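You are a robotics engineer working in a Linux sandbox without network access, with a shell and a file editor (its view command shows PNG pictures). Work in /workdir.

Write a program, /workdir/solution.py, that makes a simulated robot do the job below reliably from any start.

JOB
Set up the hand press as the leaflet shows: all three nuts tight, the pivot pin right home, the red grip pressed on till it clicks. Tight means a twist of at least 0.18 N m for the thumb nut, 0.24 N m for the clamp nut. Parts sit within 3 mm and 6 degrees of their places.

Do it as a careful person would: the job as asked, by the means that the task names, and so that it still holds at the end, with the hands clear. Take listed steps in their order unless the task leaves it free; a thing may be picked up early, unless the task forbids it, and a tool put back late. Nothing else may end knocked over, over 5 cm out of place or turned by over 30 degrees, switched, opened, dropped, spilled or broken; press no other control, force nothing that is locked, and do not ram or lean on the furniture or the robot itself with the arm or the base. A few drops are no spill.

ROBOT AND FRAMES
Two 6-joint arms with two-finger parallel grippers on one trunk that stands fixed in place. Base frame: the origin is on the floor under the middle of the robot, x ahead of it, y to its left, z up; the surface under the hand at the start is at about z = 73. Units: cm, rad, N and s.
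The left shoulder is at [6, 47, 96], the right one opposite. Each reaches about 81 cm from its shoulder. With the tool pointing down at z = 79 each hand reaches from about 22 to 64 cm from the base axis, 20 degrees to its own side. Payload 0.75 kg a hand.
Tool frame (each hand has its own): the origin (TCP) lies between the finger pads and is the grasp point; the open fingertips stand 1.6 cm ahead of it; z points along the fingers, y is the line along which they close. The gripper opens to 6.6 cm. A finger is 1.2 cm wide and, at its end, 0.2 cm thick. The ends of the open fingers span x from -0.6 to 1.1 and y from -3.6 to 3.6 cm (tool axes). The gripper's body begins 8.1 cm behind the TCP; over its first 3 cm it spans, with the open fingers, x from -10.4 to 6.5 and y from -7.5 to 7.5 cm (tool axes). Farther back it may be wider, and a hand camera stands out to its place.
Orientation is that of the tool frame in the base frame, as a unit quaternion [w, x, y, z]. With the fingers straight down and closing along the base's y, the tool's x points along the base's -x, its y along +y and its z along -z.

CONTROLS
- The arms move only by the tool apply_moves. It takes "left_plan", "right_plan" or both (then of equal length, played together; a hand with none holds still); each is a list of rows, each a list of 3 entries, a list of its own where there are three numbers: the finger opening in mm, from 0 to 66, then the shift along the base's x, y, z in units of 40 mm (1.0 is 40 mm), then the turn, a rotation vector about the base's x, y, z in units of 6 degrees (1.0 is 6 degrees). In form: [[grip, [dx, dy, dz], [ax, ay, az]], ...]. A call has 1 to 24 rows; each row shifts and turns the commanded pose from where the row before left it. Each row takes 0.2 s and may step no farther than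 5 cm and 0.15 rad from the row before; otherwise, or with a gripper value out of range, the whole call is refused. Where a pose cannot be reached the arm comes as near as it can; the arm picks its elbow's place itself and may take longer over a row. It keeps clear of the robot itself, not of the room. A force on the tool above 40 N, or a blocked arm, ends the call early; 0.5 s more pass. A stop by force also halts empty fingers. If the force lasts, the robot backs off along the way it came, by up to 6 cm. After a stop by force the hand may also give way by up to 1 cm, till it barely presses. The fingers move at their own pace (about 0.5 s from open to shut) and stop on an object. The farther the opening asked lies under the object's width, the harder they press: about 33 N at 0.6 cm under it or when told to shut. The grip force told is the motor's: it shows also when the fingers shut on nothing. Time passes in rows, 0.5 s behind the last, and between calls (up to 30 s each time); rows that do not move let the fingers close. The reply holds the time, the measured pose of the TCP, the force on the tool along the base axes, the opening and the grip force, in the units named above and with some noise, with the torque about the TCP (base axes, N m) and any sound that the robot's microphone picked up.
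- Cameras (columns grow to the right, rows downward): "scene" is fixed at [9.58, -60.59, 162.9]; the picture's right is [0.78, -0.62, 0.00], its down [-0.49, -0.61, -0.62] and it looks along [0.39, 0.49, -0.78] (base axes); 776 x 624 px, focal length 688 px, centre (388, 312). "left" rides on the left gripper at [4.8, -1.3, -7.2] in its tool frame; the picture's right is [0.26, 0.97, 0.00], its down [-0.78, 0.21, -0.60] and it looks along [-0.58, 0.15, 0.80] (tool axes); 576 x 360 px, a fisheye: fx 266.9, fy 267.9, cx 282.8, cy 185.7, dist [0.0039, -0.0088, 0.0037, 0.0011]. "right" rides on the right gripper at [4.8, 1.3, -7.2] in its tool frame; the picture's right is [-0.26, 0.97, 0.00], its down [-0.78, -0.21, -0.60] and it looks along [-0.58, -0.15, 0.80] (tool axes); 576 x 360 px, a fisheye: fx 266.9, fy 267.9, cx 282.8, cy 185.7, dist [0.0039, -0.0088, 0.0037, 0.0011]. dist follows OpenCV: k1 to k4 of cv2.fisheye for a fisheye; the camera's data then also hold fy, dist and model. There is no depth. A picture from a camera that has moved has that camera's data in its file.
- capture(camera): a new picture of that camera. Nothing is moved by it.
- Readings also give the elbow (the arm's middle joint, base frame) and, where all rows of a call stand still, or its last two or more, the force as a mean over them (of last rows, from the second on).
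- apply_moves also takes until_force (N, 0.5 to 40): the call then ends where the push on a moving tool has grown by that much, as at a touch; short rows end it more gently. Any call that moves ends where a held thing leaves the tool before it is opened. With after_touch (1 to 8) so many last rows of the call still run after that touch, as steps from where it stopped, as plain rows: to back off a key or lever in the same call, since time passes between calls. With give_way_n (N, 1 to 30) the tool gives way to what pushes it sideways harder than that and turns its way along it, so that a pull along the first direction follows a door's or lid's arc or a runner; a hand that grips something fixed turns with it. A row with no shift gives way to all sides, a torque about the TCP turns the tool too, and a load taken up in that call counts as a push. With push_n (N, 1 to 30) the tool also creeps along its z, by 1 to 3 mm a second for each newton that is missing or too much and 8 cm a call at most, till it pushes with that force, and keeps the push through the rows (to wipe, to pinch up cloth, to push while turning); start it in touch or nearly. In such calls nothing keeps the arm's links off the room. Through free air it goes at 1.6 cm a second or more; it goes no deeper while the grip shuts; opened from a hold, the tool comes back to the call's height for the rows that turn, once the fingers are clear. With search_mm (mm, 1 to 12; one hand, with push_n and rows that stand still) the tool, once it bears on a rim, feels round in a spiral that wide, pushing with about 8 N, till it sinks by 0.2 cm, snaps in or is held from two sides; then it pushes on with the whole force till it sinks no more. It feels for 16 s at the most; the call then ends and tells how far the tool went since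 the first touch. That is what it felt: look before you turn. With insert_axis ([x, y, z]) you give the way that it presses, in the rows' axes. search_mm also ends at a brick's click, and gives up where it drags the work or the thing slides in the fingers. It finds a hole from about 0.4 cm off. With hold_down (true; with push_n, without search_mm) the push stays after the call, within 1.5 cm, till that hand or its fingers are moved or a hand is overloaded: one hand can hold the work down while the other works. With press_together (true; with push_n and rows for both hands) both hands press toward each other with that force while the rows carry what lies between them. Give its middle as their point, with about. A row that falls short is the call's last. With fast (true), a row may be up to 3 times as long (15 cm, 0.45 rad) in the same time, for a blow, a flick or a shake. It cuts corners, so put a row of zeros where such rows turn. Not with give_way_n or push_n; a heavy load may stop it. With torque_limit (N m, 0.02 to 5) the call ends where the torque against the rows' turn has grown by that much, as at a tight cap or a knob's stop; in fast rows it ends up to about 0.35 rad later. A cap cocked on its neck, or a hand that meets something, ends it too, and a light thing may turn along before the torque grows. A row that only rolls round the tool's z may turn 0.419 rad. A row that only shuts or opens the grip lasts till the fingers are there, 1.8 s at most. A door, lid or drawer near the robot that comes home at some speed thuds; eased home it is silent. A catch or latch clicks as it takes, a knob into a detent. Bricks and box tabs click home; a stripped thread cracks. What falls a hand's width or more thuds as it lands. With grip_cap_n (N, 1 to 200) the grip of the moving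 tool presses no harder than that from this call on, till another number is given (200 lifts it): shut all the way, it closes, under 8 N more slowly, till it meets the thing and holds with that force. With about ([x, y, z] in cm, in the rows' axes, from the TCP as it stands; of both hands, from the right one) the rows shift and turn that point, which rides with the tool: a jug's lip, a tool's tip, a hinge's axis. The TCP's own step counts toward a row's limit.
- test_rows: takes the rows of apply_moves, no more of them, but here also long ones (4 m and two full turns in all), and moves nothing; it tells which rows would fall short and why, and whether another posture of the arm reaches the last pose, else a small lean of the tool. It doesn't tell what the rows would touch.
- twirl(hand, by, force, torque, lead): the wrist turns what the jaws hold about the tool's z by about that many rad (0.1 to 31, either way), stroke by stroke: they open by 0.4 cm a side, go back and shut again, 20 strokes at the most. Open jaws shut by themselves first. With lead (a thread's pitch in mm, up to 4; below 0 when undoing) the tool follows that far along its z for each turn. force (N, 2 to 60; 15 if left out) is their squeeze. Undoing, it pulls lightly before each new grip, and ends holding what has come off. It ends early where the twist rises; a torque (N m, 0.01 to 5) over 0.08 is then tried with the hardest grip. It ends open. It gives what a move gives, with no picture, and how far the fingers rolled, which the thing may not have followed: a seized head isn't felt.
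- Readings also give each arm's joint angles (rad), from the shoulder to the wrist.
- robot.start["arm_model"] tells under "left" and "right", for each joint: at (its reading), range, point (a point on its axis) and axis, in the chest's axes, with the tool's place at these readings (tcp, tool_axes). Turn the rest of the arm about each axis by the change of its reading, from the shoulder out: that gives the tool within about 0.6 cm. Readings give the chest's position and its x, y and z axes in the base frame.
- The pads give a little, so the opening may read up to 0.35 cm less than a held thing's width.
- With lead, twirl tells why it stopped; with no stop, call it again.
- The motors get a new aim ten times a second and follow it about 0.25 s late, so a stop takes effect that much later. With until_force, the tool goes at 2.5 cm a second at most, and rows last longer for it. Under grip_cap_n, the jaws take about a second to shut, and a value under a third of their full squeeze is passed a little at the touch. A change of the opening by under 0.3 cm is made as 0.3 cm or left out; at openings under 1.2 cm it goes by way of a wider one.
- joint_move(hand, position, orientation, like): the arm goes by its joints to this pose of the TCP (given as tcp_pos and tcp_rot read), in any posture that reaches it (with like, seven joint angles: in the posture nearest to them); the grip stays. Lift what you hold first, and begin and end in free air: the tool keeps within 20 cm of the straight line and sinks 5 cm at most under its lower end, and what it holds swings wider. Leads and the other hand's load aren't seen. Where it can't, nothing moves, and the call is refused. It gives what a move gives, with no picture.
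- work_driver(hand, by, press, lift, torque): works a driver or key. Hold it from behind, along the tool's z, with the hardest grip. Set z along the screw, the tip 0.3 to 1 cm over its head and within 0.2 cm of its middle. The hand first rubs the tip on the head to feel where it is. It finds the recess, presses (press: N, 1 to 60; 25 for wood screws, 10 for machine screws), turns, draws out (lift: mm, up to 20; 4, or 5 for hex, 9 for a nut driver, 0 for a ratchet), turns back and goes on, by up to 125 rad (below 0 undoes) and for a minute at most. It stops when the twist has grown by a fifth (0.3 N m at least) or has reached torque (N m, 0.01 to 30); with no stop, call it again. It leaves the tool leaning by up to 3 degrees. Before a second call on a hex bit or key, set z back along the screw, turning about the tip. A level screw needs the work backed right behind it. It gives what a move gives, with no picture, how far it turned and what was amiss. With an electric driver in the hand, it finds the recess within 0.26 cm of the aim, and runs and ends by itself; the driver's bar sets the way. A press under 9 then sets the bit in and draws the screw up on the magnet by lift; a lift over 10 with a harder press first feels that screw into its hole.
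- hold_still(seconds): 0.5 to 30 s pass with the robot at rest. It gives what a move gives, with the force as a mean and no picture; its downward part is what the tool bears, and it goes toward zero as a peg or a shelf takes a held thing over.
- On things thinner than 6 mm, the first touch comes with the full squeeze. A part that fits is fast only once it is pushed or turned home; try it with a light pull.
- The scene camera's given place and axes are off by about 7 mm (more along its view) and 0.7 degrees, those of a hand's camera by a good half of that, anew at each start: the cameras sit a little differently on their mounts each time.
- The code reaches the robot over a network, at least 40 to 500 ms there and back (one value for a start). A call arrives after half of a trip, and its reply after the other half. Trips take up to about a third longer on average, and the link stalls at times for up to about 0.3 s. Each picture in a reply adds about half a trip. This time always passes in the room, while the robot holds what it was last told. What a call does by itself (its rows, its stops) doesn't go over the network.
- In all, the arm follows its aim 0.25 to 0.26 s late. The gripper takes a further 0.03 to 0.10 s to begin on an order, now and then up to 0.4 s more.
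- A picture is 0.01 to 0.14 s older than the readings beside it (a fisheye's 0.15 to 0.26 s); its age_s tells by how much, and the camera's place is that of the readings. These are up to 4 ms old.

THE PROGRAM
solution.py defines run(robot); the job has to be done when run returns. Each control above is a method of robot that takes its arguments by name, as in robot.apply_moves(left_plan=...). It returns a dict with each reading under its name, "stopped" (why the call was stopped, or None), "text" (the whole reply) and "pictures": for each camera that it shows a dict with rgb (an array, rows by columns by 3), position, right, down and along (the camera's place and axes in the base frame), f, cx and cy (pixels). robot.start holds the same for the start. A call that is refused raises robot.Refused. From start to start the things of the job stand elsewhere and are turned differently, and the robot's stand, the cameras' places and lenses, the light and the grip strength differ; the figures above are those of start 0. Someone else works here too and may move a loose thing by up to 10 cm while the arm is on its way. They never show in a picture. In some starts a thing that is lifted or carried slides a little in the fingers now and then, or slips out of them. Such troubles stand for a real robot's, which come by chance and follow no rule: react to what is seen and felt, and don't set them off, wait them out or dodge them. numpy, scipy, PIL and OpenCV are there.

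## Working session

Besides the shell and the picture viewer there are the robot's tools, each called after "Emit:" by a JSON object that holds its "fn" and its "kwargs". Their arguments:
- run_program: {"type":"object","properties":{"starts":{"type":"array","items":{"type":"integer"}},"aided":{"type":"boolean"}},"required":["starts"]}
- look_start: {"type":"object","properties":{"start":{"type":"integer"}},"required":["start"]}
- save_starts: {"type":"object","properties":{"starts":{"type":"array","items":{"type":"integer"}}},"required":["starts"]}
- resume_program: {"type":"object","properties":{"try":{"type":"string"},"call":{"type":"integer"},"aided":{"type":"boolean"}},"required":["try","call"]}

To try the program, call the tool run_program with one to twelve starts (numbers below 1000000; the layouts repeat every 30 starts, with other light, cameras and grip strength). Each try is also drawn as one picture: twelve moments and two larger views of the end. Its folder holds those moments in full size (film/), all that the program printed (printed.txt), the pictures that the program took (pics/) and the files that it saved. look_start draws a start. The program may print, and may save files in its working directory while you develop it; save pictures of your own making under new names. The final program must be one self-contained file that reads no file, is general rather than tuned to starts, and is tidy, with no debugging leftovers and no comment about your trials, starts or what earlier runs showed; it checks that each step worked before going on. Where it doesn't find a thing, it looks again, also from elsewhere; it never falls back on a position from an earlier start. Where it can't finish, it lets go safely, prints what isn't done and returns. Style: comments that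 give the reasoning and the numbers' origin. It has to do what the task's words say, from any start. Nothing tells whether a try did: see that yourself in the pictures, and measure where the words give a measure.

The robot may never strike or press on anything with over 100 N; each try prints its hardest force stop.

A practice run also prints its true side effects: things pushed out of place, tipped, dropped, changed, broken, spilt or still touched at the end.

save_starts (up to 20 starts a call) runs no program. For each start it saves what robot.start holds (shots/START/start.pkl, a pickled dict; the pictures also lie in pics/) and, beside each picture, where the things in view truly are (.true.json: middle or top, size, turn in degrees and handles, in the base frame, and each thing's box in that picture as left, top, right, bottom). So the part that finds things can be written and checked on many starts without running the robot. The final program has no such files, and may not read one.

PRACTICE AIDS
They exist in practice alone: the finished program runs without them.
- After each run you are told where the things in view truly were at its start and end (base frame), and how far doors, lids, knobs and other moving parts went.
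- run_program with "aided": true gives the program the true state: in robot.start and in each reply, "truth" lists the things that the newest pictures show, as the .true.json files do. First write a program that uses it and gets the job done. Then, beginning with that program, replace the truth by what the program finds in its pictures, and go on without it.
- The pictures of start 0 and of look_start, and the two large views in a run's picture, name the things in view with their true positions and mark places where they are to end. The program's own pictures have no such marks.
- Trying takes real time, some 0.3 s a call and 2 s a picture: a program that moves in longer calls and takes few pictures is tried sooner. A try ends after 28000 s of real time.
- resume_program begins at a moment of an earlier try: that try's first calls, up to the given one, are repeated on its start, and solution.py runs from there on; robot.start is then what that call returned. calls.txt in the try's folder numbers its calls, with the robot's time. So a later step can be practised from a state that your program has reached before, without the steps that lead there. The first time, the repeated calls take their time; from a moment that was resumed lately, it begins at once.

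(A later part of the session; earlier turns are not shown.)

```bash
cd /workdir && cat src/j_hands.py
```

```text
# ---------------------------------------------------------------- choosing grips

@dataclasses.dataclass
class Carry:
    """One arm's way of taking a part from `start` to `end`, which may be its final place.

    To get at the part, the hand may have to be turned by `skew` from square, or open by only `gape`.
    """
    arm: Arm
    grasp: np.ndarray
    width: float
    start: np.ndarray
    end: np.ndarray
    final: bool
    skew: float = 0.0
    gape: float = NARROW


def twist(tools, skew):
    """The turn by `skew` about the upright line between the pads."""
    pads = place(tools, [Part.PAD_MIDDLE, 0, Part.BITES[1]])
    return pose(pads, about(Z, skew)) @ pose(-pads)


class Planner(Finder):
    LIFT = 3 * Z
    LEEWAYS = [(0, NARROW), (0, 0.5), *itertools.product(np.array([12, -12, 24, -24, 36, -36]) * DEG, (1.4, 2.2, 3.2))]

    def holds(self, arm, part, poses, grasps, widths, shift, skew=0.0, gape=NARROW):
        """The merit of each of the grasps (columns) at each pose (rows), and the best of the part's turns.

        The hand must be clear there, and the arm must also reach the pose moved by `shift`.
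        All poses have the same side up, so the first tells which grasps come from above.
        """
        in_part = part.symmetries[:, None] @ grasps
        rising = poses[0, 2, :3] @ in_part[..., :3, :3]
        slope = np.abs(rising[..., 1])
        from_above = (rising[..., 2] < 0.1) & (slope < np.minimum(slope.min() + 0.15 + 0.25 * (not part.round), 0.5))
        merit = np.full((len(poses), *from_above.shape), -np.inf, np.float32)
        at = np.argwhere(np.broadcast_to(from_above & (widths + gape < OPEN + 0.01), merit.shape))
        for batch in np.array_split(at, len(at) // 2000 + 1) if len(at) else []:
            tools = poses[batch[:, 0]] @ in_part[batch[:, 1], batch[:, 2]]
            tools = twist(tools, skew) @ tools
            q, away, width = arm.solve(tools), arm.solve(shifted(tools, shift)), widths[batch[:, 2]]
            good = arm.reaches(q, 0.5 * DEG) & arm.reaches(away, DEG)
            for side in (1, -1) if skew else ():
                fingers = inv(poses[0]) @ tools[good] @ pose(np.outer(width[good] + gape, Y * side / 2))
                good[good] = part.shape.distance(place(fingers, FINGERTIP * [1, side, 1])).min(1) > 0.3
            good[good] = self.clear(arm, q[good], 0.05 if gape < NARROW else 0.2, width[good] + gape, [part], alone=True)
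            roomy = sum(0.4 * self.clear(arm, q[good], 0.2, width[good] + more, [part], alone=True, beside=0.6)
                        for more in (gape, WIDE))
            easy = sum(0.15 * arm.reaches(end[good], spare * DEG) for end in (q, away) for spare in (6, 14))
            # With a nearly straight elbow the hand is hard to steer and its force is read falsely.
            # The head needs 20 degrees more than a light part not to jam on its long way down the column.
            elbow = np.minimum(q, away)[good, 2] / DEG - 20 * (part.shape is HEAD and shift is not self.LIFT)
            easy -= np.interp(elbow, [22, 36, 55], [2, 0.6, 0])
            strain = arm.strain(q[good], part.shape is HEAD)
            easy -= 4 * np.maximum(strain - 0.93, 0) + 3 * (strain > 1) * (shift is self.LIFT)
            merit[tuple(batch[good].T)] = roomy + easy - 0.5 * tools[good, 2, 2] - 0.05 * np.abs(q[good, 5])
        return merit.max(1), merit.argmax(1)

    def rate(self, part, poses, shift, worth=None, leeway=()):
        """Merits and turns by pose, arm and grasp; with `worth` only for grasps that have any."""
        merit = np.full((len(poses), 2, len(part.grasps)), -np.inf, np.float32)
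        turn = np.zeros(merit.shape, np.int16)
        for a, arm in enumerate(self.arms):
            g = np.arange(len(part.grasps)) if worth is None else np.flatnonzero(worth[a] > -np.inf)
            if len(g) and len(poses):
                merit[:, a, g], turn[:, a, g] = self.holds(arm, part, poses, part.grasps[g], part.widths[g], shift, *leeway)
        return merit + np.float32(part.merits if worth is None else worth), turn

    def picks(self, part):
        """Merits and turns for lifting the part as it lies, with the least leeway that has a few; else None."""
        for leeway in self.LEEWAYS:
            (merit,), (turn,) = self.rate(part, part.pose[None], self.LIFT, leeway=leeway)
            if np.isfinite(merit).sum() > 1:
                return np.where(merit > merit.max() - 2.5, merit, -np.inf), turn, leeway

    def free_spots(self, part, shun=None):
        """For each side that it rests on safely, poses in which the part could wait on the board."""
        # The ram and the pin would topple off their tips, and the die may off its stem.
        for rest in part.rests[1:2] if part.shape in (RAM, PIN) else part.rests[1::-1] if part.shape is DIE else part.rests:
            yaws = part.yaws(rest, 15)
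            spots = grid(np.arange(-18, 9, 2), np.arange(-34, 35, 2), yaws)
            if shun is not None:
                spots = spots[norm((spots - shun)[:, :2], axis=1) > 14 + part.shape.radius]    # the hand's length
            spots = random.permutation(spots)[:3000]
            poses = pose(spots * [1, 1, 0], about(Z, spots[:, 2])) @ rest
            points = place(poses, part.shape.points) * [1, 1, 0]
            inside = outside(BOARD.solids[0].hull[:-2], points).max(1) < -1
            for share in (0, 0.5):      # if the base has been drawn aside, its way back stays free
                inside &= outside(BASE.solids[0].hull[:-2], points - share * self.base.pose[:3, 3]).min(1) > 2
            elbow_room = sum(self.relief([part]).room(points, margin) > -0.1 for margin in (2.0, 4.0)) * inside
            yield poses[np.argsort(-elbow_room, kind="stable")[:min(np.count_nonzero(elbow_room), 40 + 15 * len(yaws))]]

    def above(self, arm, tool, load, opening=None, alone=False):
        """Joint angles for the lowest pose straight over `tool` that leaves room to travel, or None."""
        q = arm.solve(shifted(tool, np.outer(np.arange(0, 18, 0.5), Z)))
        q = q[np.minimum.accumulate(arm.reaches(q, -DEG) | (np.arange(len(q)) < 3))]
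        for margin in (self.TRAVEL_ROOM, 1.0):
            free = self.clear(arm, q, margin, opening, load=load, alone=alone)
            if free.any():
                return q[free][0]

    def plan(self, part, final=True, shun=None):
        """The next carry: to the part's place if an arm can do that, else to where a new grip is taken."""
        def best(poses, merit, turn, final):
            for a, arm in enumerate(self.arms if part.shape is HEAD else []):
                # Too weak to lift it, the shoulder can only take it a short way, to where it needn't rise.
                i, g = np.nonzero(merit[:, a] > -np.inf)
                before = arm.solve(part.pose @ part.grasps[g])
                after = arm.solve(shifted(poses[i], (2.5 + final * part.standoff) * Z) @ part.grasps[g])
                weak, rising = arm.strain(before, True) > 1, after[:, 1] < before[:, 1] + DEG
                merit[i, a, g] -= np.where(weak & rising, np.inf, (0.4 + weak) * np.abs(after - before).max(1, initial=0))
            for i, a, g in np.argwhere(merit > -np.inf)[np.argsort(-merit[merit > -np.inf])[:300]]:
                arm, grasp, opening = self.arms[a], part.grasps[g], min(OPEN, part.widths[g] + max(WIDE, leeway[1]))
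                start, end = part.pose @ part.symmetries[first_turn[a, g]], poses[i] @ part.symmetries[turn[i, a, g]]
                rooms = [self.above(arm, twist(start @ grasp, leeway[0]) @ start @ grasp, None, opening, True)]
                with self.in_thought():
                    part.pose = end
                    rooms.append(self.above(arm, end @ grasp, None, opening, True))
                    part.pose, before = GONE, shifted(end, -final * part.standoff * part.way)
                    rooms.append(self.above(arm, before @ grasp, place(inv(grasp), part.shape.points), opening, True))
                if all(q is not None for q in rooms):
                    return Carry(arm, grasp, part.widths[g], start, end, final, *leeway)

        first, first_turn, leeway = self.picks(part) or (None,) * 3
        if leeway is None:
            raise NoWay(f"no hand can get at the {part.name}")
        with self.in_thought():
            for earlier in self.parts[:self.parts.index(part)]:
                earlier.pose = earlier.pose if earlier.fitted else earlier.goal
            last, turn = self.rate(part, part.short_of([part.slide]), (part.slide - part.standoff) * part.way)
        last[last < last.max() - 1.0] = -np.inf     # rather a new grip than a poor one
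        carry = final and not leeway[0] and best(part.goal[None], first + last - part.merits, turn, True)
        if carry:
            return carry
        spots, onward = [poses for poses in self.free_spots(part, shun) if len(poses)], last[0]
        for _ in range(2):
            useful = []
            for poses in spots:
                # Gripped askew, a part may or may not swing square, so it keeps its side up.
                allowed = not leeway[0] or angle((part.pose @ part.symmetries)[:, 2, :3], poses[0, 2, :3]).min() < 0.6
                # It won't land quite as planned, so there should be a choice of grips to go on with.
                merit = self.rate(part, poses, self.LIFT, onward)[0]
                worth = merit.max((1, 2)) - 3 / np.isfinite(merit).sum((1, 2)).clip(1)
                poses, worth = poses[worth > -np.inf], worth[worth > -np.inf]
                merit, turn = self.rate(part, poses, self.LIFT, first)
                carry = allowed and best(poses, merit + worth[:, None, None], turn, False)
                if carry:
                    return carry
                useful.append(self.rate(part, poses[:12], self.LIFT)[0])
            onward = np.concatenate([last, *useful]).max(0)
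        raise NoWay(f"there is no way to bring the {part.name} to its place")


# ---------------------------------------------------------------- picking up and setting down

class Hands(Planner):
    def hover(self, arm, tool):
        q = self.above(arm, tool, arm.load_points())
        if q is None:
            raise NoWay("no room above the place")
        self.travel(arm, q)

    def close_on(self, part, carry):
        arm, part.pose = carry.arm, carry.start
        self.park(self.other(arm))
        tool = twist(part.pose @ carry.grasp, carry.skew) @ part.pose @ carry.grasp
        roomy = self.clear(arm, arm.solve(tool)[None], 0.2, carry.width + WIDE, [part], beside=0.6)[0]
        arm.opening = min(OPEN, carry.width + max(WIDE * roomy, carry.gape))
        self.hover(arm, tool)
        self.confirm(part, self.look(arm))
        squared = twist(part.pose @ carry.grasp, carry.skew) @ part.pose
        # The fingers may touch from where their tips pass the part's top.
        mouth = place(squared, part.shape.vertices)[:, 2].max() - place(squared @ carry.grasp, FINGERTIP)[:, 2].min()
        if arm.feed(squared @ carry.grasp, -Z, 0.8 if roomy else mouth, 0.12) < 0.5:
            arm.grip(0)
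        if not (arm.opening == 0 and -0.45 < arm.width - carry.width < 0.45 + 3 * abs(carry.skew)):
            arm.grip(min(OPEN, max(arm.width, carry.width) + carry.gape))
            if not part.fitted:
                part.lose()
            raise Setback(f"the {part.name} isn't between the fingers")
        arm.in_hand = inv(arm.tool()) @ squared
        arm.in_hand = shifted(arm.in_hand, -Y * (arm.in_hand @ carry.grasp)[1, 3])     # the fingers centre it
        if carry.final:     # of the part's like turns, name the one that will lie as its goal does
            arm.in_hand = arm.in_hand @ inv(carry.end) @ part.goal
        if part in self.parts:
            arm.load, part.fitted = part, False

    def plan_slide(self, part, start, end):
        """A carry for sliding a part straight from one pose to another, or None."""
        (merit,), (turn,) = self.rate(part, end[None], (start - end)[:3, 3])
        merit = self.rate(part, start[None], self.LIFT, merit)[0][0]
        for a, g in np.argwhere(merit > -np.inf)[np.argsort(-merit[merit > -np.inf])[:100]]:
            like = part.symmetries[turn[a, g]]
            if self.above(self.arms[a], start @ like @ part.grasps[g], None, OPEN, True) is not None:
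                return Carry(self.arms[a], part.grasps[g], part.widths[g], start @ like, end @ like, part in self.parts)

    def take_hold(self, part):
        """Grip a part that stands short of home, to push it on."""
        carry = self.plan_slide(part, part.short_of(part.misfit(part.pose)[0]), part.goal)
        if not carry:
            raise NoWay(f"no hand can get at the {part.name}")
        self.close_on(part, carry)
        return carry.arm

    def fetch(self, part):
        """Get the part into a hand, in a grip with which it can be fitted. Returns that arm."""
        for _ in range(6):
            if part.pose is None:
                raise Setback(f"the {part.name} is not to be seen")
            if not self.picks(part):
                self.make_way(part)
                continue
            carry = self.plan(part)
            self.carry_out(part, carry)
            if carry.final:
                return carry.arm
        raise Setback(f"there is no good grip on the {part.name}")

    def carry_out(self, part, carry):
        arm = carry.arm
        self.close_on(part, carry)
        height = arm.tool()[2, 3]
        self.rise(arm)
        if self.readings["stopped"] and arm.tool()[2, 3] < height + 0.5:
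            if arm.laden:
                arm.expect_less()
            self.release(arm)
            raise Setback(f"the {part.name} doesn't come up")
        if not carry.final:
            self.set_down(arm, carry.end)

    def make_way(self, part):
        """Move what keeps the hands from a part: another loose part, or else the base while it is bare."""
        loose = [other for other in self.present([part, self.leaflet, *self.landmarks]) if not other.fitted]
        for other in sorted(loose, key=lambda other: norm(other.centre - part.centre))[:4]:
            with self.in_thought():
                other.pose = GONE
                helps = self.picks(part)
            if helps and self.picks(other):
                return self.carry_out(other, self.plan(other, final=False, shun=part.centre))
        for _, M, in_the_way in sorted(self.drags(part, loose), key=lambda drag: drag[0]):
            if not in_the_way:
                return self.drag_base(M)
            with contextlib.suppress(NoWay):
                return self.carry_out(in_the_way[0], self.plan(in_the_way[0], final=False, shun=M[:3, 3]))
        part.lose()     # it may have been seen wrongly
        raise NoWay(f"no hand can get at the {part.name}")

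    def drags(self, part, loose):
        """The poses of the base that would let a hand at the part, each with its cost and the parts in its way."""
        for length, bearing in grid([2.5, 5, 7.5, 10], np.arange(90, 271, 22.5) * DEG) if not self.parts[0].fitted else []:
            way = shifted(self.base.pose, np.outer(np.linspace(0.1, 1, 10), about(Z, bearing) @ X * length))
            swept = place(way, BASE.pieces[:, 0])
            in_the_way = [thing for thing in self.present([self.board, self.base, self.posts])
                          if thing.shape.distance(place(inv(thing.pose), swept.reshape(-1, 3))).min() < 1]
            if swept[..., 0].min() > BOARD_X[0] and len(in_the_way) < 3 and set(in_the_way) <= set(loose):
                with self.in_thought():
                    for thing in in_the_way:
                        thing.pose = GONE
                    handle = self.plan_slide(self.posts, self.base.pose, way[-1])
                    self.move(self.base, way[-3])       # it may stop a little short
                    picks = handle and self.picks(part)
                if picks:
                    merit, _, (skew, _) = picks
                    yield len(in_the_way) + 2 * abs(skew) + 2 / np.isfinite(merit).sum() + length / 20, way[-1], in_the_way

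    def drag_base(self, M):
        carry = self.plan_slide(self.posts, self.base.pose, M)
        if not carry:
            raise NoWay("no hand can get at the column")
        self.close_on(self.posts, carry)
        arm = carry.arm
        arm.withdraw(M @ inv(arm.in_hand), unit((M - self.base.pose)[:3, 3]), pace=0.4)
        self.move(self.base, levelled(arm.tool() @ arm.in_hand))
        arm.glide(arm.tool(), rest=True)    # take the tension out before letting go
        arm.grip(carry.width + WIDE)
        self.rise(arm)
        self.base_doubt = planar_doubt(5, 0.7)
        self.close_ups(BASE, self.base.pose)

    def lay_out(self):
        """While the base is bare, bring out the parts that no hand would get at when their turn comes."""
        def awkward(part):
            with self.in_thought():
                self.move(self.base, np.eye(4))
                for earlier in self.parts[:self.parts.index(part)]:
                    earlier.pose = earlier.goal
                return not self.picks(part)

        self.take_stock()
        for part, _ in itertools.product(self.parts, range(6)):
            if awkward(part):
                self.carry_out(part, self.plan(part, final=False)) if self.picks(part) else self.make_way(part)
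        for _ in range(2):
            if norm(step_to(self.base.pose, np.eye(4)) * [0, 0, 12, 1, 1, 0]) > 1.5:
                self.drag_base(np.eye(4))

    def set_down(self, arm, M):
        part = arm.load
        self.hover(arm, M @ inv(arm.in_hand))
        arm.feed(shifted(M @ inv(arm.in_hand), -0.3 * Z), -Z, 1.1, 0.2, force=3)
        self.release(arm)
        part.pose = part.laid_flat(part.pose, 0)
        self.rise(arm)
        self.check(part)

    def put_aside(self, arm):
        """Set the load down in the grip that it has, or let it go as low as the hand gets."""
        part = arm.load
        self.park(self.other(arm))
        for height, poses in itertools.product((0, 0.5, 1, 2.2), self.free_spots(part)):
            poses = shifted(poses, height * Z)
            merit, turn = self.holds(arm, part, poses, inv(arm.in_hand)[None], np.array([arm.width]), self.LIFT, gape=0.5)
            if arm.overstrained:
                merit[arm.solve(shifted(poses @ inv(arm.in_hand), self.LIFT))[:, 1] < arm.q[1]] -= 5
            if np.isfinite(merit).any():
                return self.set_down(arm, poses[merit.argmax()] @ part.symmetries[turn.flat[merit.argmax()]])
        raise Setback(f"there is no place to put the {part.name} down")

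    def rise(self, arm):
        """Straight up, till there is room to travel.

        Far out, friction may read as the robot's limit of 40 N and stop that. Then the shoulder
        lifts alone. Where it is too weak, the elbow does.
        """
        heights, shoulder, elbow = np.arange(1, 20, 0.5), np.eye(6)[1] / (UPPER_ARM + FOREARM), np.eye(6)[2] / FOREARM
        for joint in [elbow] if arm.overstrained else [None, shoulder, shoulder]:
            shifts = np.outer(heights, Z) if joint is None else place(
                arm.tool(arm.q - np.outer(heights, joint)) - arm.tool(), -WRIST_TO_TCP * Z)
            tools = shifted(arm.tool(), shifts)
            for margin in (self.TRAVEL_ROOM, 1.0):
                free = tools[self.clear(arm, arm.solve(tools), margin, load=arm.load_points())]
                if len(free):
                    arm.withdraw(free[0], Z) if joint is None else arm.glide(free[0])
                    break
            if not self.readings["stopped"]:
                return

    def release(self, arm):
        part = arm.load
        part.pose, arm.load = arm.tool() @ arm.in_hand, None
        arm.grip(min(OPEN, arm.width + NARROW + 0.2))

    def confirm(self, part, view):
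        """A last check that nobody has moved the part, if the camera faces it."""
        M, evidence = self.refit(part, [view], planar_doubt(3, 0.25))
        if evidence.expected > 15 and not part.fitted:
            if evidence.support > 0.45:
                part.pose = M
            elif norm(part.centre - part.last_seen) > 0.4:      # else it was missed here once, and was there after all
                part.lose()
                raise Setback(f"the {part.name} is no longer where it was")

    def refit_hosts(self, part, views):
        """The head can swing by 3 degrees on the column, and the lever has some play in the head."""
        host = part.host
        if host in self.parts:
            self.refit_hosts(host, views)
            swing = carried_over(host.centre - host.pose[:3, 3])[:, 2] * DEG
            starts = [host.pose @ pose(R=about(Z, yaw * DEG)) for yaw in ((0, 1.5, -1.5, 3, -3) if host.shape is HEAD else [0])]
            M, evidence = best_of(self.fit_part(host, M, views, planar_doubt(1, 0.1) + np.outer(swing, swing)) for M in starts)
            if evidence.support > 0.45:
                self.move(host, M)

    def measure_load(self, arm):
        """Fit the held part and its host to a picture from each hand, so that the arm's own errors cancel."""
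        part, views = arm.load, [self.look(self.other(arm)), self.look(arm)]
        self.refit_hosts(part, views)
        # Between the pads a part can slide, and above all swivel.
        tool, play = views[1].tool, np.array([1.5 * DEG, 10 * DEG, 1.5 * DEG, 0.35, 0.1, 0.35]) * part.plainness
        spread = carried_over(part.centre - tool[:3, 3]) @ np.kron(np.eye(2), tool[:3, :3]) * (play + np.repeat([0, 0.05], 3))
        M, evidence = self.refit(part, views, spread @ spread.T)
        if evidence.support < 0.4:
            raise Setback(f"the {part.name} has shifted in the fingers")
        part.pose, arm.in_hand = M, inv(tool) @ M
        return views, evidence
```

```bash
cd /workdir && cat src/k_fit.py src/l_nuts.py src/m_job.py
```

```text
# ---------------------------------------------------------------- fitting the parts

class Fitter(Hands):
    def tool_at(self, arm, gap):
        """The tool's pose with its load `gap` short of home."""
        return arm.load.short_of(gap) @ inv(arm.in_hand)

    def watch(self, arm, gap):
        """Bring the other hand's camera to where it sees the load from the side."""
        focus = place(arm.load.short_of(gap), arm.load.shape.points)
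        self.face(self.other(arm), focus, (15, 26), (20, 60), [arm.camera(arm.q, arm.errors)])

    def line_up(self, arm):
        """Hold the load before its place and measure it. If it has swivelled, the hand may need another side."""
        part = arm.load
        for _ in range(3):
            self.park(self.other(arm))
            self.hover(arm, self.tool_at(arm, part.standoff))
            arm.glide(self.tool_at(arm, part.standoff), rest=True)
            self.watch(arm, part.entry + 0.5)
            self.measure_load(arm)
            q = arm.solve(self.tool_at(arm, [part.slide, part.standoff]))
            if self.clear(arm, q, 0, arm.width + NARROW, [part], alone=True).all() and q[:, 2].min() > 30 * DEG:
                return
            merit, turn = self.holds(arm, part, part.short_of([part.slide]), inv(arm.in_hand)[None],
                                     np.array([arm.width]), (part.slide - part.standoff) * part.way, gape=0.5)
            if np.isinf(merit).all():
                break
            self.rise(arm)
            arm.in_hand = arm.in_hand @ inv(part.symmetries[turn.item()])
        raise Setback(f"the {part.name} sits askew in the fingers")

    def enter(self, arm):
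        """Get the load started in its place."""
        part = arm.load
        depth = 0.2 if part.pitch else 0.4      # a nut's thread begins 2 mm inside it
        for _ in range(3):
            self.line_up(arm)
            one_way = arm.overstrained          # the shoulder couldn't lift the load for a fresh start
            for may_search in [part.shape is DIE] + [True] * (4 if one_way else 1):
                goal, held = self.tool_at(arm, part.entry - depth), arm.load_points()
                self.jostle()
                if arm.feed(goal, part.way, depth, 0.6 * part.play) > 0.4 * depth and may_search:
                    arm.push(part.way, 3, search_mm=3)
                gone_on = (goal - arm.tool())[:3, 3] @ part.way <= 0.4 * depth
                self.measure_load(arm)          # resting on the rim, it shows its miss most plainly
                gave_way = norm(arm.load_points() - held, axis=1).max() > 0.3       # between the fingers
                if gone_on and not gave_way:
                    return self.park(self.other(arm))
                if gave_way and not one_way:
                    break
            if one_way:
                break
            self.draw_out(arm)
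        raise Setback(f"the {part.name} won't go in")

    def draw_out(self, arm):
        part = arm.load
        gap, aside, _ = part.misfit(arm.tool() @ arm.in_hand)
        if aside < 1 and gap < part.standoff and not arm.overstrained:
            arm.withdraw(shifted(arm.tool(), (gap - part.standoff) * part.way), -part.way)
        self.rise(arm)

    def seat(self, arm):
        """Guide a started load home, and a little beyond, so that it surely bears. A look will tell the rest."""
        def short(tool):
            return (self.tool_at(arm, part.slide - 0.2) - tool)[:3, 3] @ part.way

        part, line = arm.load, arm.tool(arm.planned)
        if short(arm.tool()) > 0.27:        # it has found its way by now, so it keeps to the line that it is on
            arm.feed(shifted(line, short(line) * part.way), part.way, part.standoff, 0.1)
        for force in (4, 6, 8, 10, 10):
            if short(arm.tool()) > 0.45:
                arm.push(part.way, force, search_mm=2)
        # Well on the column, the head stays by itself and can be taken hold of anew.
        if short(arm.tool()) > (part.entry - 1.5 if arm.laden else 0.6 * part.entry):
            raise Setback(f"the {part.name} sticks on its way home")

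    def press_till_click(self, arm):
        forces = [14, 19, 24, 30]       # push fits take up to 24 N
        while not any(sound in self.readings.get("heard", "") for sound in ("click", "snap")):
            if not forces:
                raise Setback(f"the {arm.load.name} doesn't click")
            arm.push(arm.load.way, forces.pop(0), rows=12)
        arm.load.fast = True

    def examine(self, part):
        """Measure a part that has been let go in its place. Returns how far it is from home."""
        self.jostle()
        part.fitted = True      # so that it follows the base, should that have slid
        views = self.close_ups(part.shape, part.pose, (25, 60))
        self.refit_hosts(part, views)
        doubt = block_diag(np.eye(3) * (part.plainness * DEG) ** 2, 0.1 ** 2 * np.eye(3) + 0.1 * np.outer(part.way, part.way))
        M, evidence = best_of(self.fit_part(part, start, views, doubt)
                              for start in (part.pose, *part.short_of(np.arange(0, max(part.slide + 0.5, 7 * part.pitch), 0.3))))
        if evidence.support < 0.5:
            anyhow = self.refit(part, views, np.diag([15 * DEG * part.plainness] * 3 + [0.8] * 3) ** 2)
            M, evidence = anyhow if anyhow[1].support > evidence.support + 0.1 else (M, evidence)
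        gap, aside, turn = part.misfit(M)
        if evidence.support > 0.35 and aside < 0.3 and turn < 6 * DEG and gap < part.entry + 0.1:
            self.move(part, M)
            return gap
        if not part.fast:
            part.pose, part.fitted = M, False
            if evidence.support < 0.45:
                part.lose()
        raise Setback(f"the {part.name} isn't seen in its place")
# ---------------------------------------------------------------- the nuts

class Wrench(Fitter):
    """Turns nuts with the whole arm. With the wrist alone it can't: they are too far for an upright hand."""
    STEP = 6 * DEG
    ELBOW = 47 * DEG    # any straighter, its friction reads as nearly the 40 N at which the robot stops
    TURNS = pose(R=about(Z, -STEP * np.arange(60)))

    def sweeps(self, arm, nut, grasps, most, steady=False):
        """For each turn of the nut and each grasp, how many clockwise steps the hand can make from there.

        `steady` rules out that the shoulder reverses on the way, as its friction then shoves the press.
        """
        tools = (pose(nut.goal[:3, 3]) @ self.TURNS[:, None] @ grasps).reshape(-1, 4, 4)
        q = arm.solve(tools)
        good = arm.reaches(q, 3 * DEG) & (q[:, 2] > self.ELBOW)
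        good[good] = self.clear(arm, q[good], 0.1, nut.widths[0] + NARROW, [nut], alone=True, beside=0.6)
        q, good = q.reshape(len(self.TURNS), -1, 6), good.reshape(len(self.TURNS), -1)
        change = np.roll(q, -1, 0) - q
        good &= np.roll(good, -1, 0) & (np.abs(change).max(2) < 20 * DEG)
        if steady:
            good &= change[..., 1] > 0
        runs = np.zeros(good.shape, int)
        for _ in range(most):
            runs = (np.roll(runs, -1, 0) + 1) * good
        runs = runs + good * (0.1 * np.cos(q[..., 5]) + np.minimum(q[..., 2], 1.1) - 0.9)   # camera on top, elbow bent
        return runs * arm.reaches(arm.solve(shifted(tools, 8 * Z))).reshape(runs.shape)     # it comes from above

    def best_stroke(self, nut, most, steady=False):
        """The arm, and its tool's poses relative to the nut's foot, for the longest firm stroke."""
        runs = np.array([self.sweeps(arm, nut, nut.grasps, most, steady) for arm in self.arms])
        a, start, g = np.unravel_index((np.log(runs + 0.1) + 0.5 * nut.merits).argmax(), runs.shape)
        if runs[a, start, g] < 3:
            raise Setback(f"no hand can turn the {nut.name}")
        return self.arms[a], np.roll(self.TURNS, -start, 0)[:round(runs[a, start, g]) + 1] @ nut.grasps[g]

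    def start_nut(self, arm):
        """Set the nut on its stud and give it a first stroke, bearing down, so that the thread catches."""
        nut = arm.load
        arm.in_hand = arm.in_hand @ inv(self.TURNS[self.sweeps(arm, nut, inv(arm.in_hand)[None], 6).argmax()])
        self.enter(arm)
        count = round(self.sweeps(arm, nut, inv(arm.in_hand)[None], 15)[0, 0])
        arm.follow(arm.solve(shifted(arm.tool() @ arm.in_hand, -0.15 * Z) @ self.TURNS[:count + 1] @ inv(arm.in_hand)))

    def strokes(self, nut, arm, stroke):
        """Each time, bring the open hand to the stroke's start, wherever the press now stands; yield its path.

        The working hand's camera may face away from the base, so the other hand watches that.
        """
        def path(lift):
            return shifted(stroke, nut.pose[:3, 3] + lift * Z)

        self.park(self.other(arm))
        arm.opening = nut.widths[0] + NARROW
        self.hover(arm, path(0)[0])
        try:
            arm.claimed = arm.solve(path(0))[::2]
            self.face(self.other(arm), place(self.base.pose, BASE.points), (24, 38), (35, 80))
        finally:
            arm.claimed = []
        self.look(arm)
        while True:
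            self.watch_base(arm)
            if arm.feed(path(0)[0], -Z, 0, 0.1) > 0.4:
                raise Setback(f"the fingers don't get round the {nut.name}")
            yield arm.solve(path(0))
            back = arm.solve(path(0.4))
            reached = np.abs(back - arm.q).sum(1).argmin()      # the stroke may have ended early
            if arm.follow(back[reached::-1]):
                raise Setback("the hand met something")

    def watch_base(self, arm):
        """Returns the base's turn."""
        self.jostle()
        self.look(self.other(arm))
        return rotvec(self.base.pose[:3, :3])[2]

    def pinch(self, nut, arm, force):
        arm.grip(0, force)
        if abs(arm.width - nut.widths[0]) > 0.4:
            raise Setback(f"the {nut.name} isn't between the fingers")

    def run_down(self, nut):
        """Spin the nut down to its seat. A light grip slips before it drags the loose base about."""
        gap, force = self.examine(nut), 5
        while gap > 0.1:
            arm, stroke = self.best_stroke(nut, 22)
            advance = 0.88 * nut.pitch * (len(stroke) - 1) / len(self.TURNS)    # the rest is lost to slip
            for path in itertools.islice(self.strokes(nut, arm, stroke), round(gap / advance)):
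                self.pinch(nut, arm, force)
                arm.follow(path)
                arm.grip(nut.widths[0] + NARROW)
                nut.pose = nut.short_of(max(nut.misfit(nut.pose)[0] - advance, 0))
            self.rise(arm)
            before, gap = gap, self.examine(nut)
            if gap < 0.6 * before:
                nut.fast = True
            elif gap < 0.18:        # it no longer sinks, and is home as far as pictures can tell
                break
            elif force < 20:
                force *= 2.2
            else:
                nut.fitted = nut.fast
                raise Setback(f"the {nut.name} doesn't run down its thread")
        nut.fast = True

    def tighten(self, nut):
        """Turn with the hardest grip till the twist has twice been far over what is asked, or four times over it.

        The motors' friction shows in the torque, but alike at the same point of each stroke,
        so a stroke with open fingers gives the zero. To turn the base along on the board takes
        about 0.3 N m, or 0.4 with the head on; that too shows a tight nut, and ends the stroke.
        """
        def twist_at(q):
            arm.follow([q])
            return arm.read("ft_torque")[2]

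        arm, stroke = self.best_stroke(nut, 8, steady=True)
        strokes = self.strokes(nut, arm, stroke)
        idle = [twist_at(q) for q in next(strokes)[1:]]
        tight = 0
        for path in itertools.islice(strokes, 24):
            self.pinch(nut, arm, 200)
            twists, yaw, dragged = [0], rotvec(self.base.pose[:3, :3])[2], False
            for q, zero in zip(path[1:], idle):
                twists.append(twist_at(q) - zero)
                dragged = twists[-1] > 0.7 * nut.tight and self.watch_base(arm) < yaw - 2.5 * DEG
                if np.mean(twists[-2:]) > 1.45 * nut.tight or dragged or self.readings["stopped"]:
                    break
            arm.grip(nut.widths[0] + NARROW)
            tight += 1 if max(twists) > 1.6 * nut.tight or dragged else 0.5 * (max(twists) > 1.2 * nut.tight)
            if tight >= 2:
                return self.rise(arm)
        raise Setback(f"the {nut.name} doesn't get tight")
# ---------------------------------------------------------------- the job

class Job(Wrench):
    TRIES = 7

    def fit(self, part):
        """Bring a part into its place, from wherever the last try left it."""
        if not part.fitted:
            arm = self.fetch(part)
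            self.readings.pop("heard", None)
            self.start_nut(arm) if part.pitch else self.enter(arm)
        elif part.pitch or self.is_home(part):
            return
        else:
            arm = self.take_hold(part)
        if not part.pitch:
            self.seat(arm)
        if part.shape is GRIP:
            self.press_till_click(arm)
        gap = part.misfit(arm.tool() @ arm.in_hand)[0]
        self.release(arm)
        part.pose, part.fitted = part.short_of(max(gap, 0)), True
        self.rise(arm)
        if not part.pitch and not self.is_home(part):
            raise Setback(f"the {part.name} isn't right home")

    def is_home(self, part):
        return self.examine(part) < (0.1 if part.shape is PIN else 0.22)

    def recover(self):
        """Get both hands empty and clear, and find what has gone astray."""
        for arm in sorted(self.arms, key=lambda arm: arm.load is not None):
            if arm.load:
                self.draw_out(arm)
                self.put_aside(arm)
            elif not arm.is_parked:
                if arm.opening == 0:
                    arm.grip(min(OPEN, arm.width + NARROW))
                self.rise(arm)
        part = next((part for part in self.parts if not part.fitted), None)
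        if part in self.missing:
            gap, aside, _ = part.misfit(shifted(part.goal, part.last_seen - place(part.goal, part.shape.centre)))
            if aside < 1 and gap < part.standoff + 1:       # it may have slipped right into its place
                part.pose = part.short_of(np.clip(gap, 0, part.entry))
                with contextlib.suppress(Setback):
                    self.examine(part)
        self.find_again()

    def persevere(self, step, *parts):
        for attempt in range(self.TRIES):
            try:
                if attempt:
                    self.recover()
                return step(*parts)
            except (Setback, self.robot.Refused) as setback:
                print(f"Setback: {setback}.")
        raise Setback(f"no success in {self.TRIES} tries")

    def steps(self):
        yield "find the parts", self.take_stock
        yield "bring the parts within reach", self.lay_out
        for part in self.parts:
            yield f"fit the {part.name}", self.screw_on if part.pitch else self.fit, part
            if part.name == "right thumb nut":      # it draws the fence down, which eases the other nut
                other = self.parts[self.parts.index(part) - 1]
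                yield f"tighten the {other.name} again", self.tighten, other

    def screw_on(self, nut):
        self.fit(nut)
        self.run_down(nut)
        self.tighten(nut)

    def stand_clear(self):
        for arm in self.arms:
            self.park(arm)

    def work(self, to_do):
        try:
            while to_do:
                self.persevere(*to_do[0][1:])
                del to_do[0]
            print("The press is set up.")
        except Setback:
            print("Not done: " + "; ".join(step[0] for step in to_do) + ".")
        with contextlib.suppress(Setback):
            self.persevere(self.let_go if to_do else self.stand_clear)

    def let_go(self):
        self.recover()
        self.stand_clear()


def run(robot):
    job = Job(robot)
    job.work(list(job.steps()))
```

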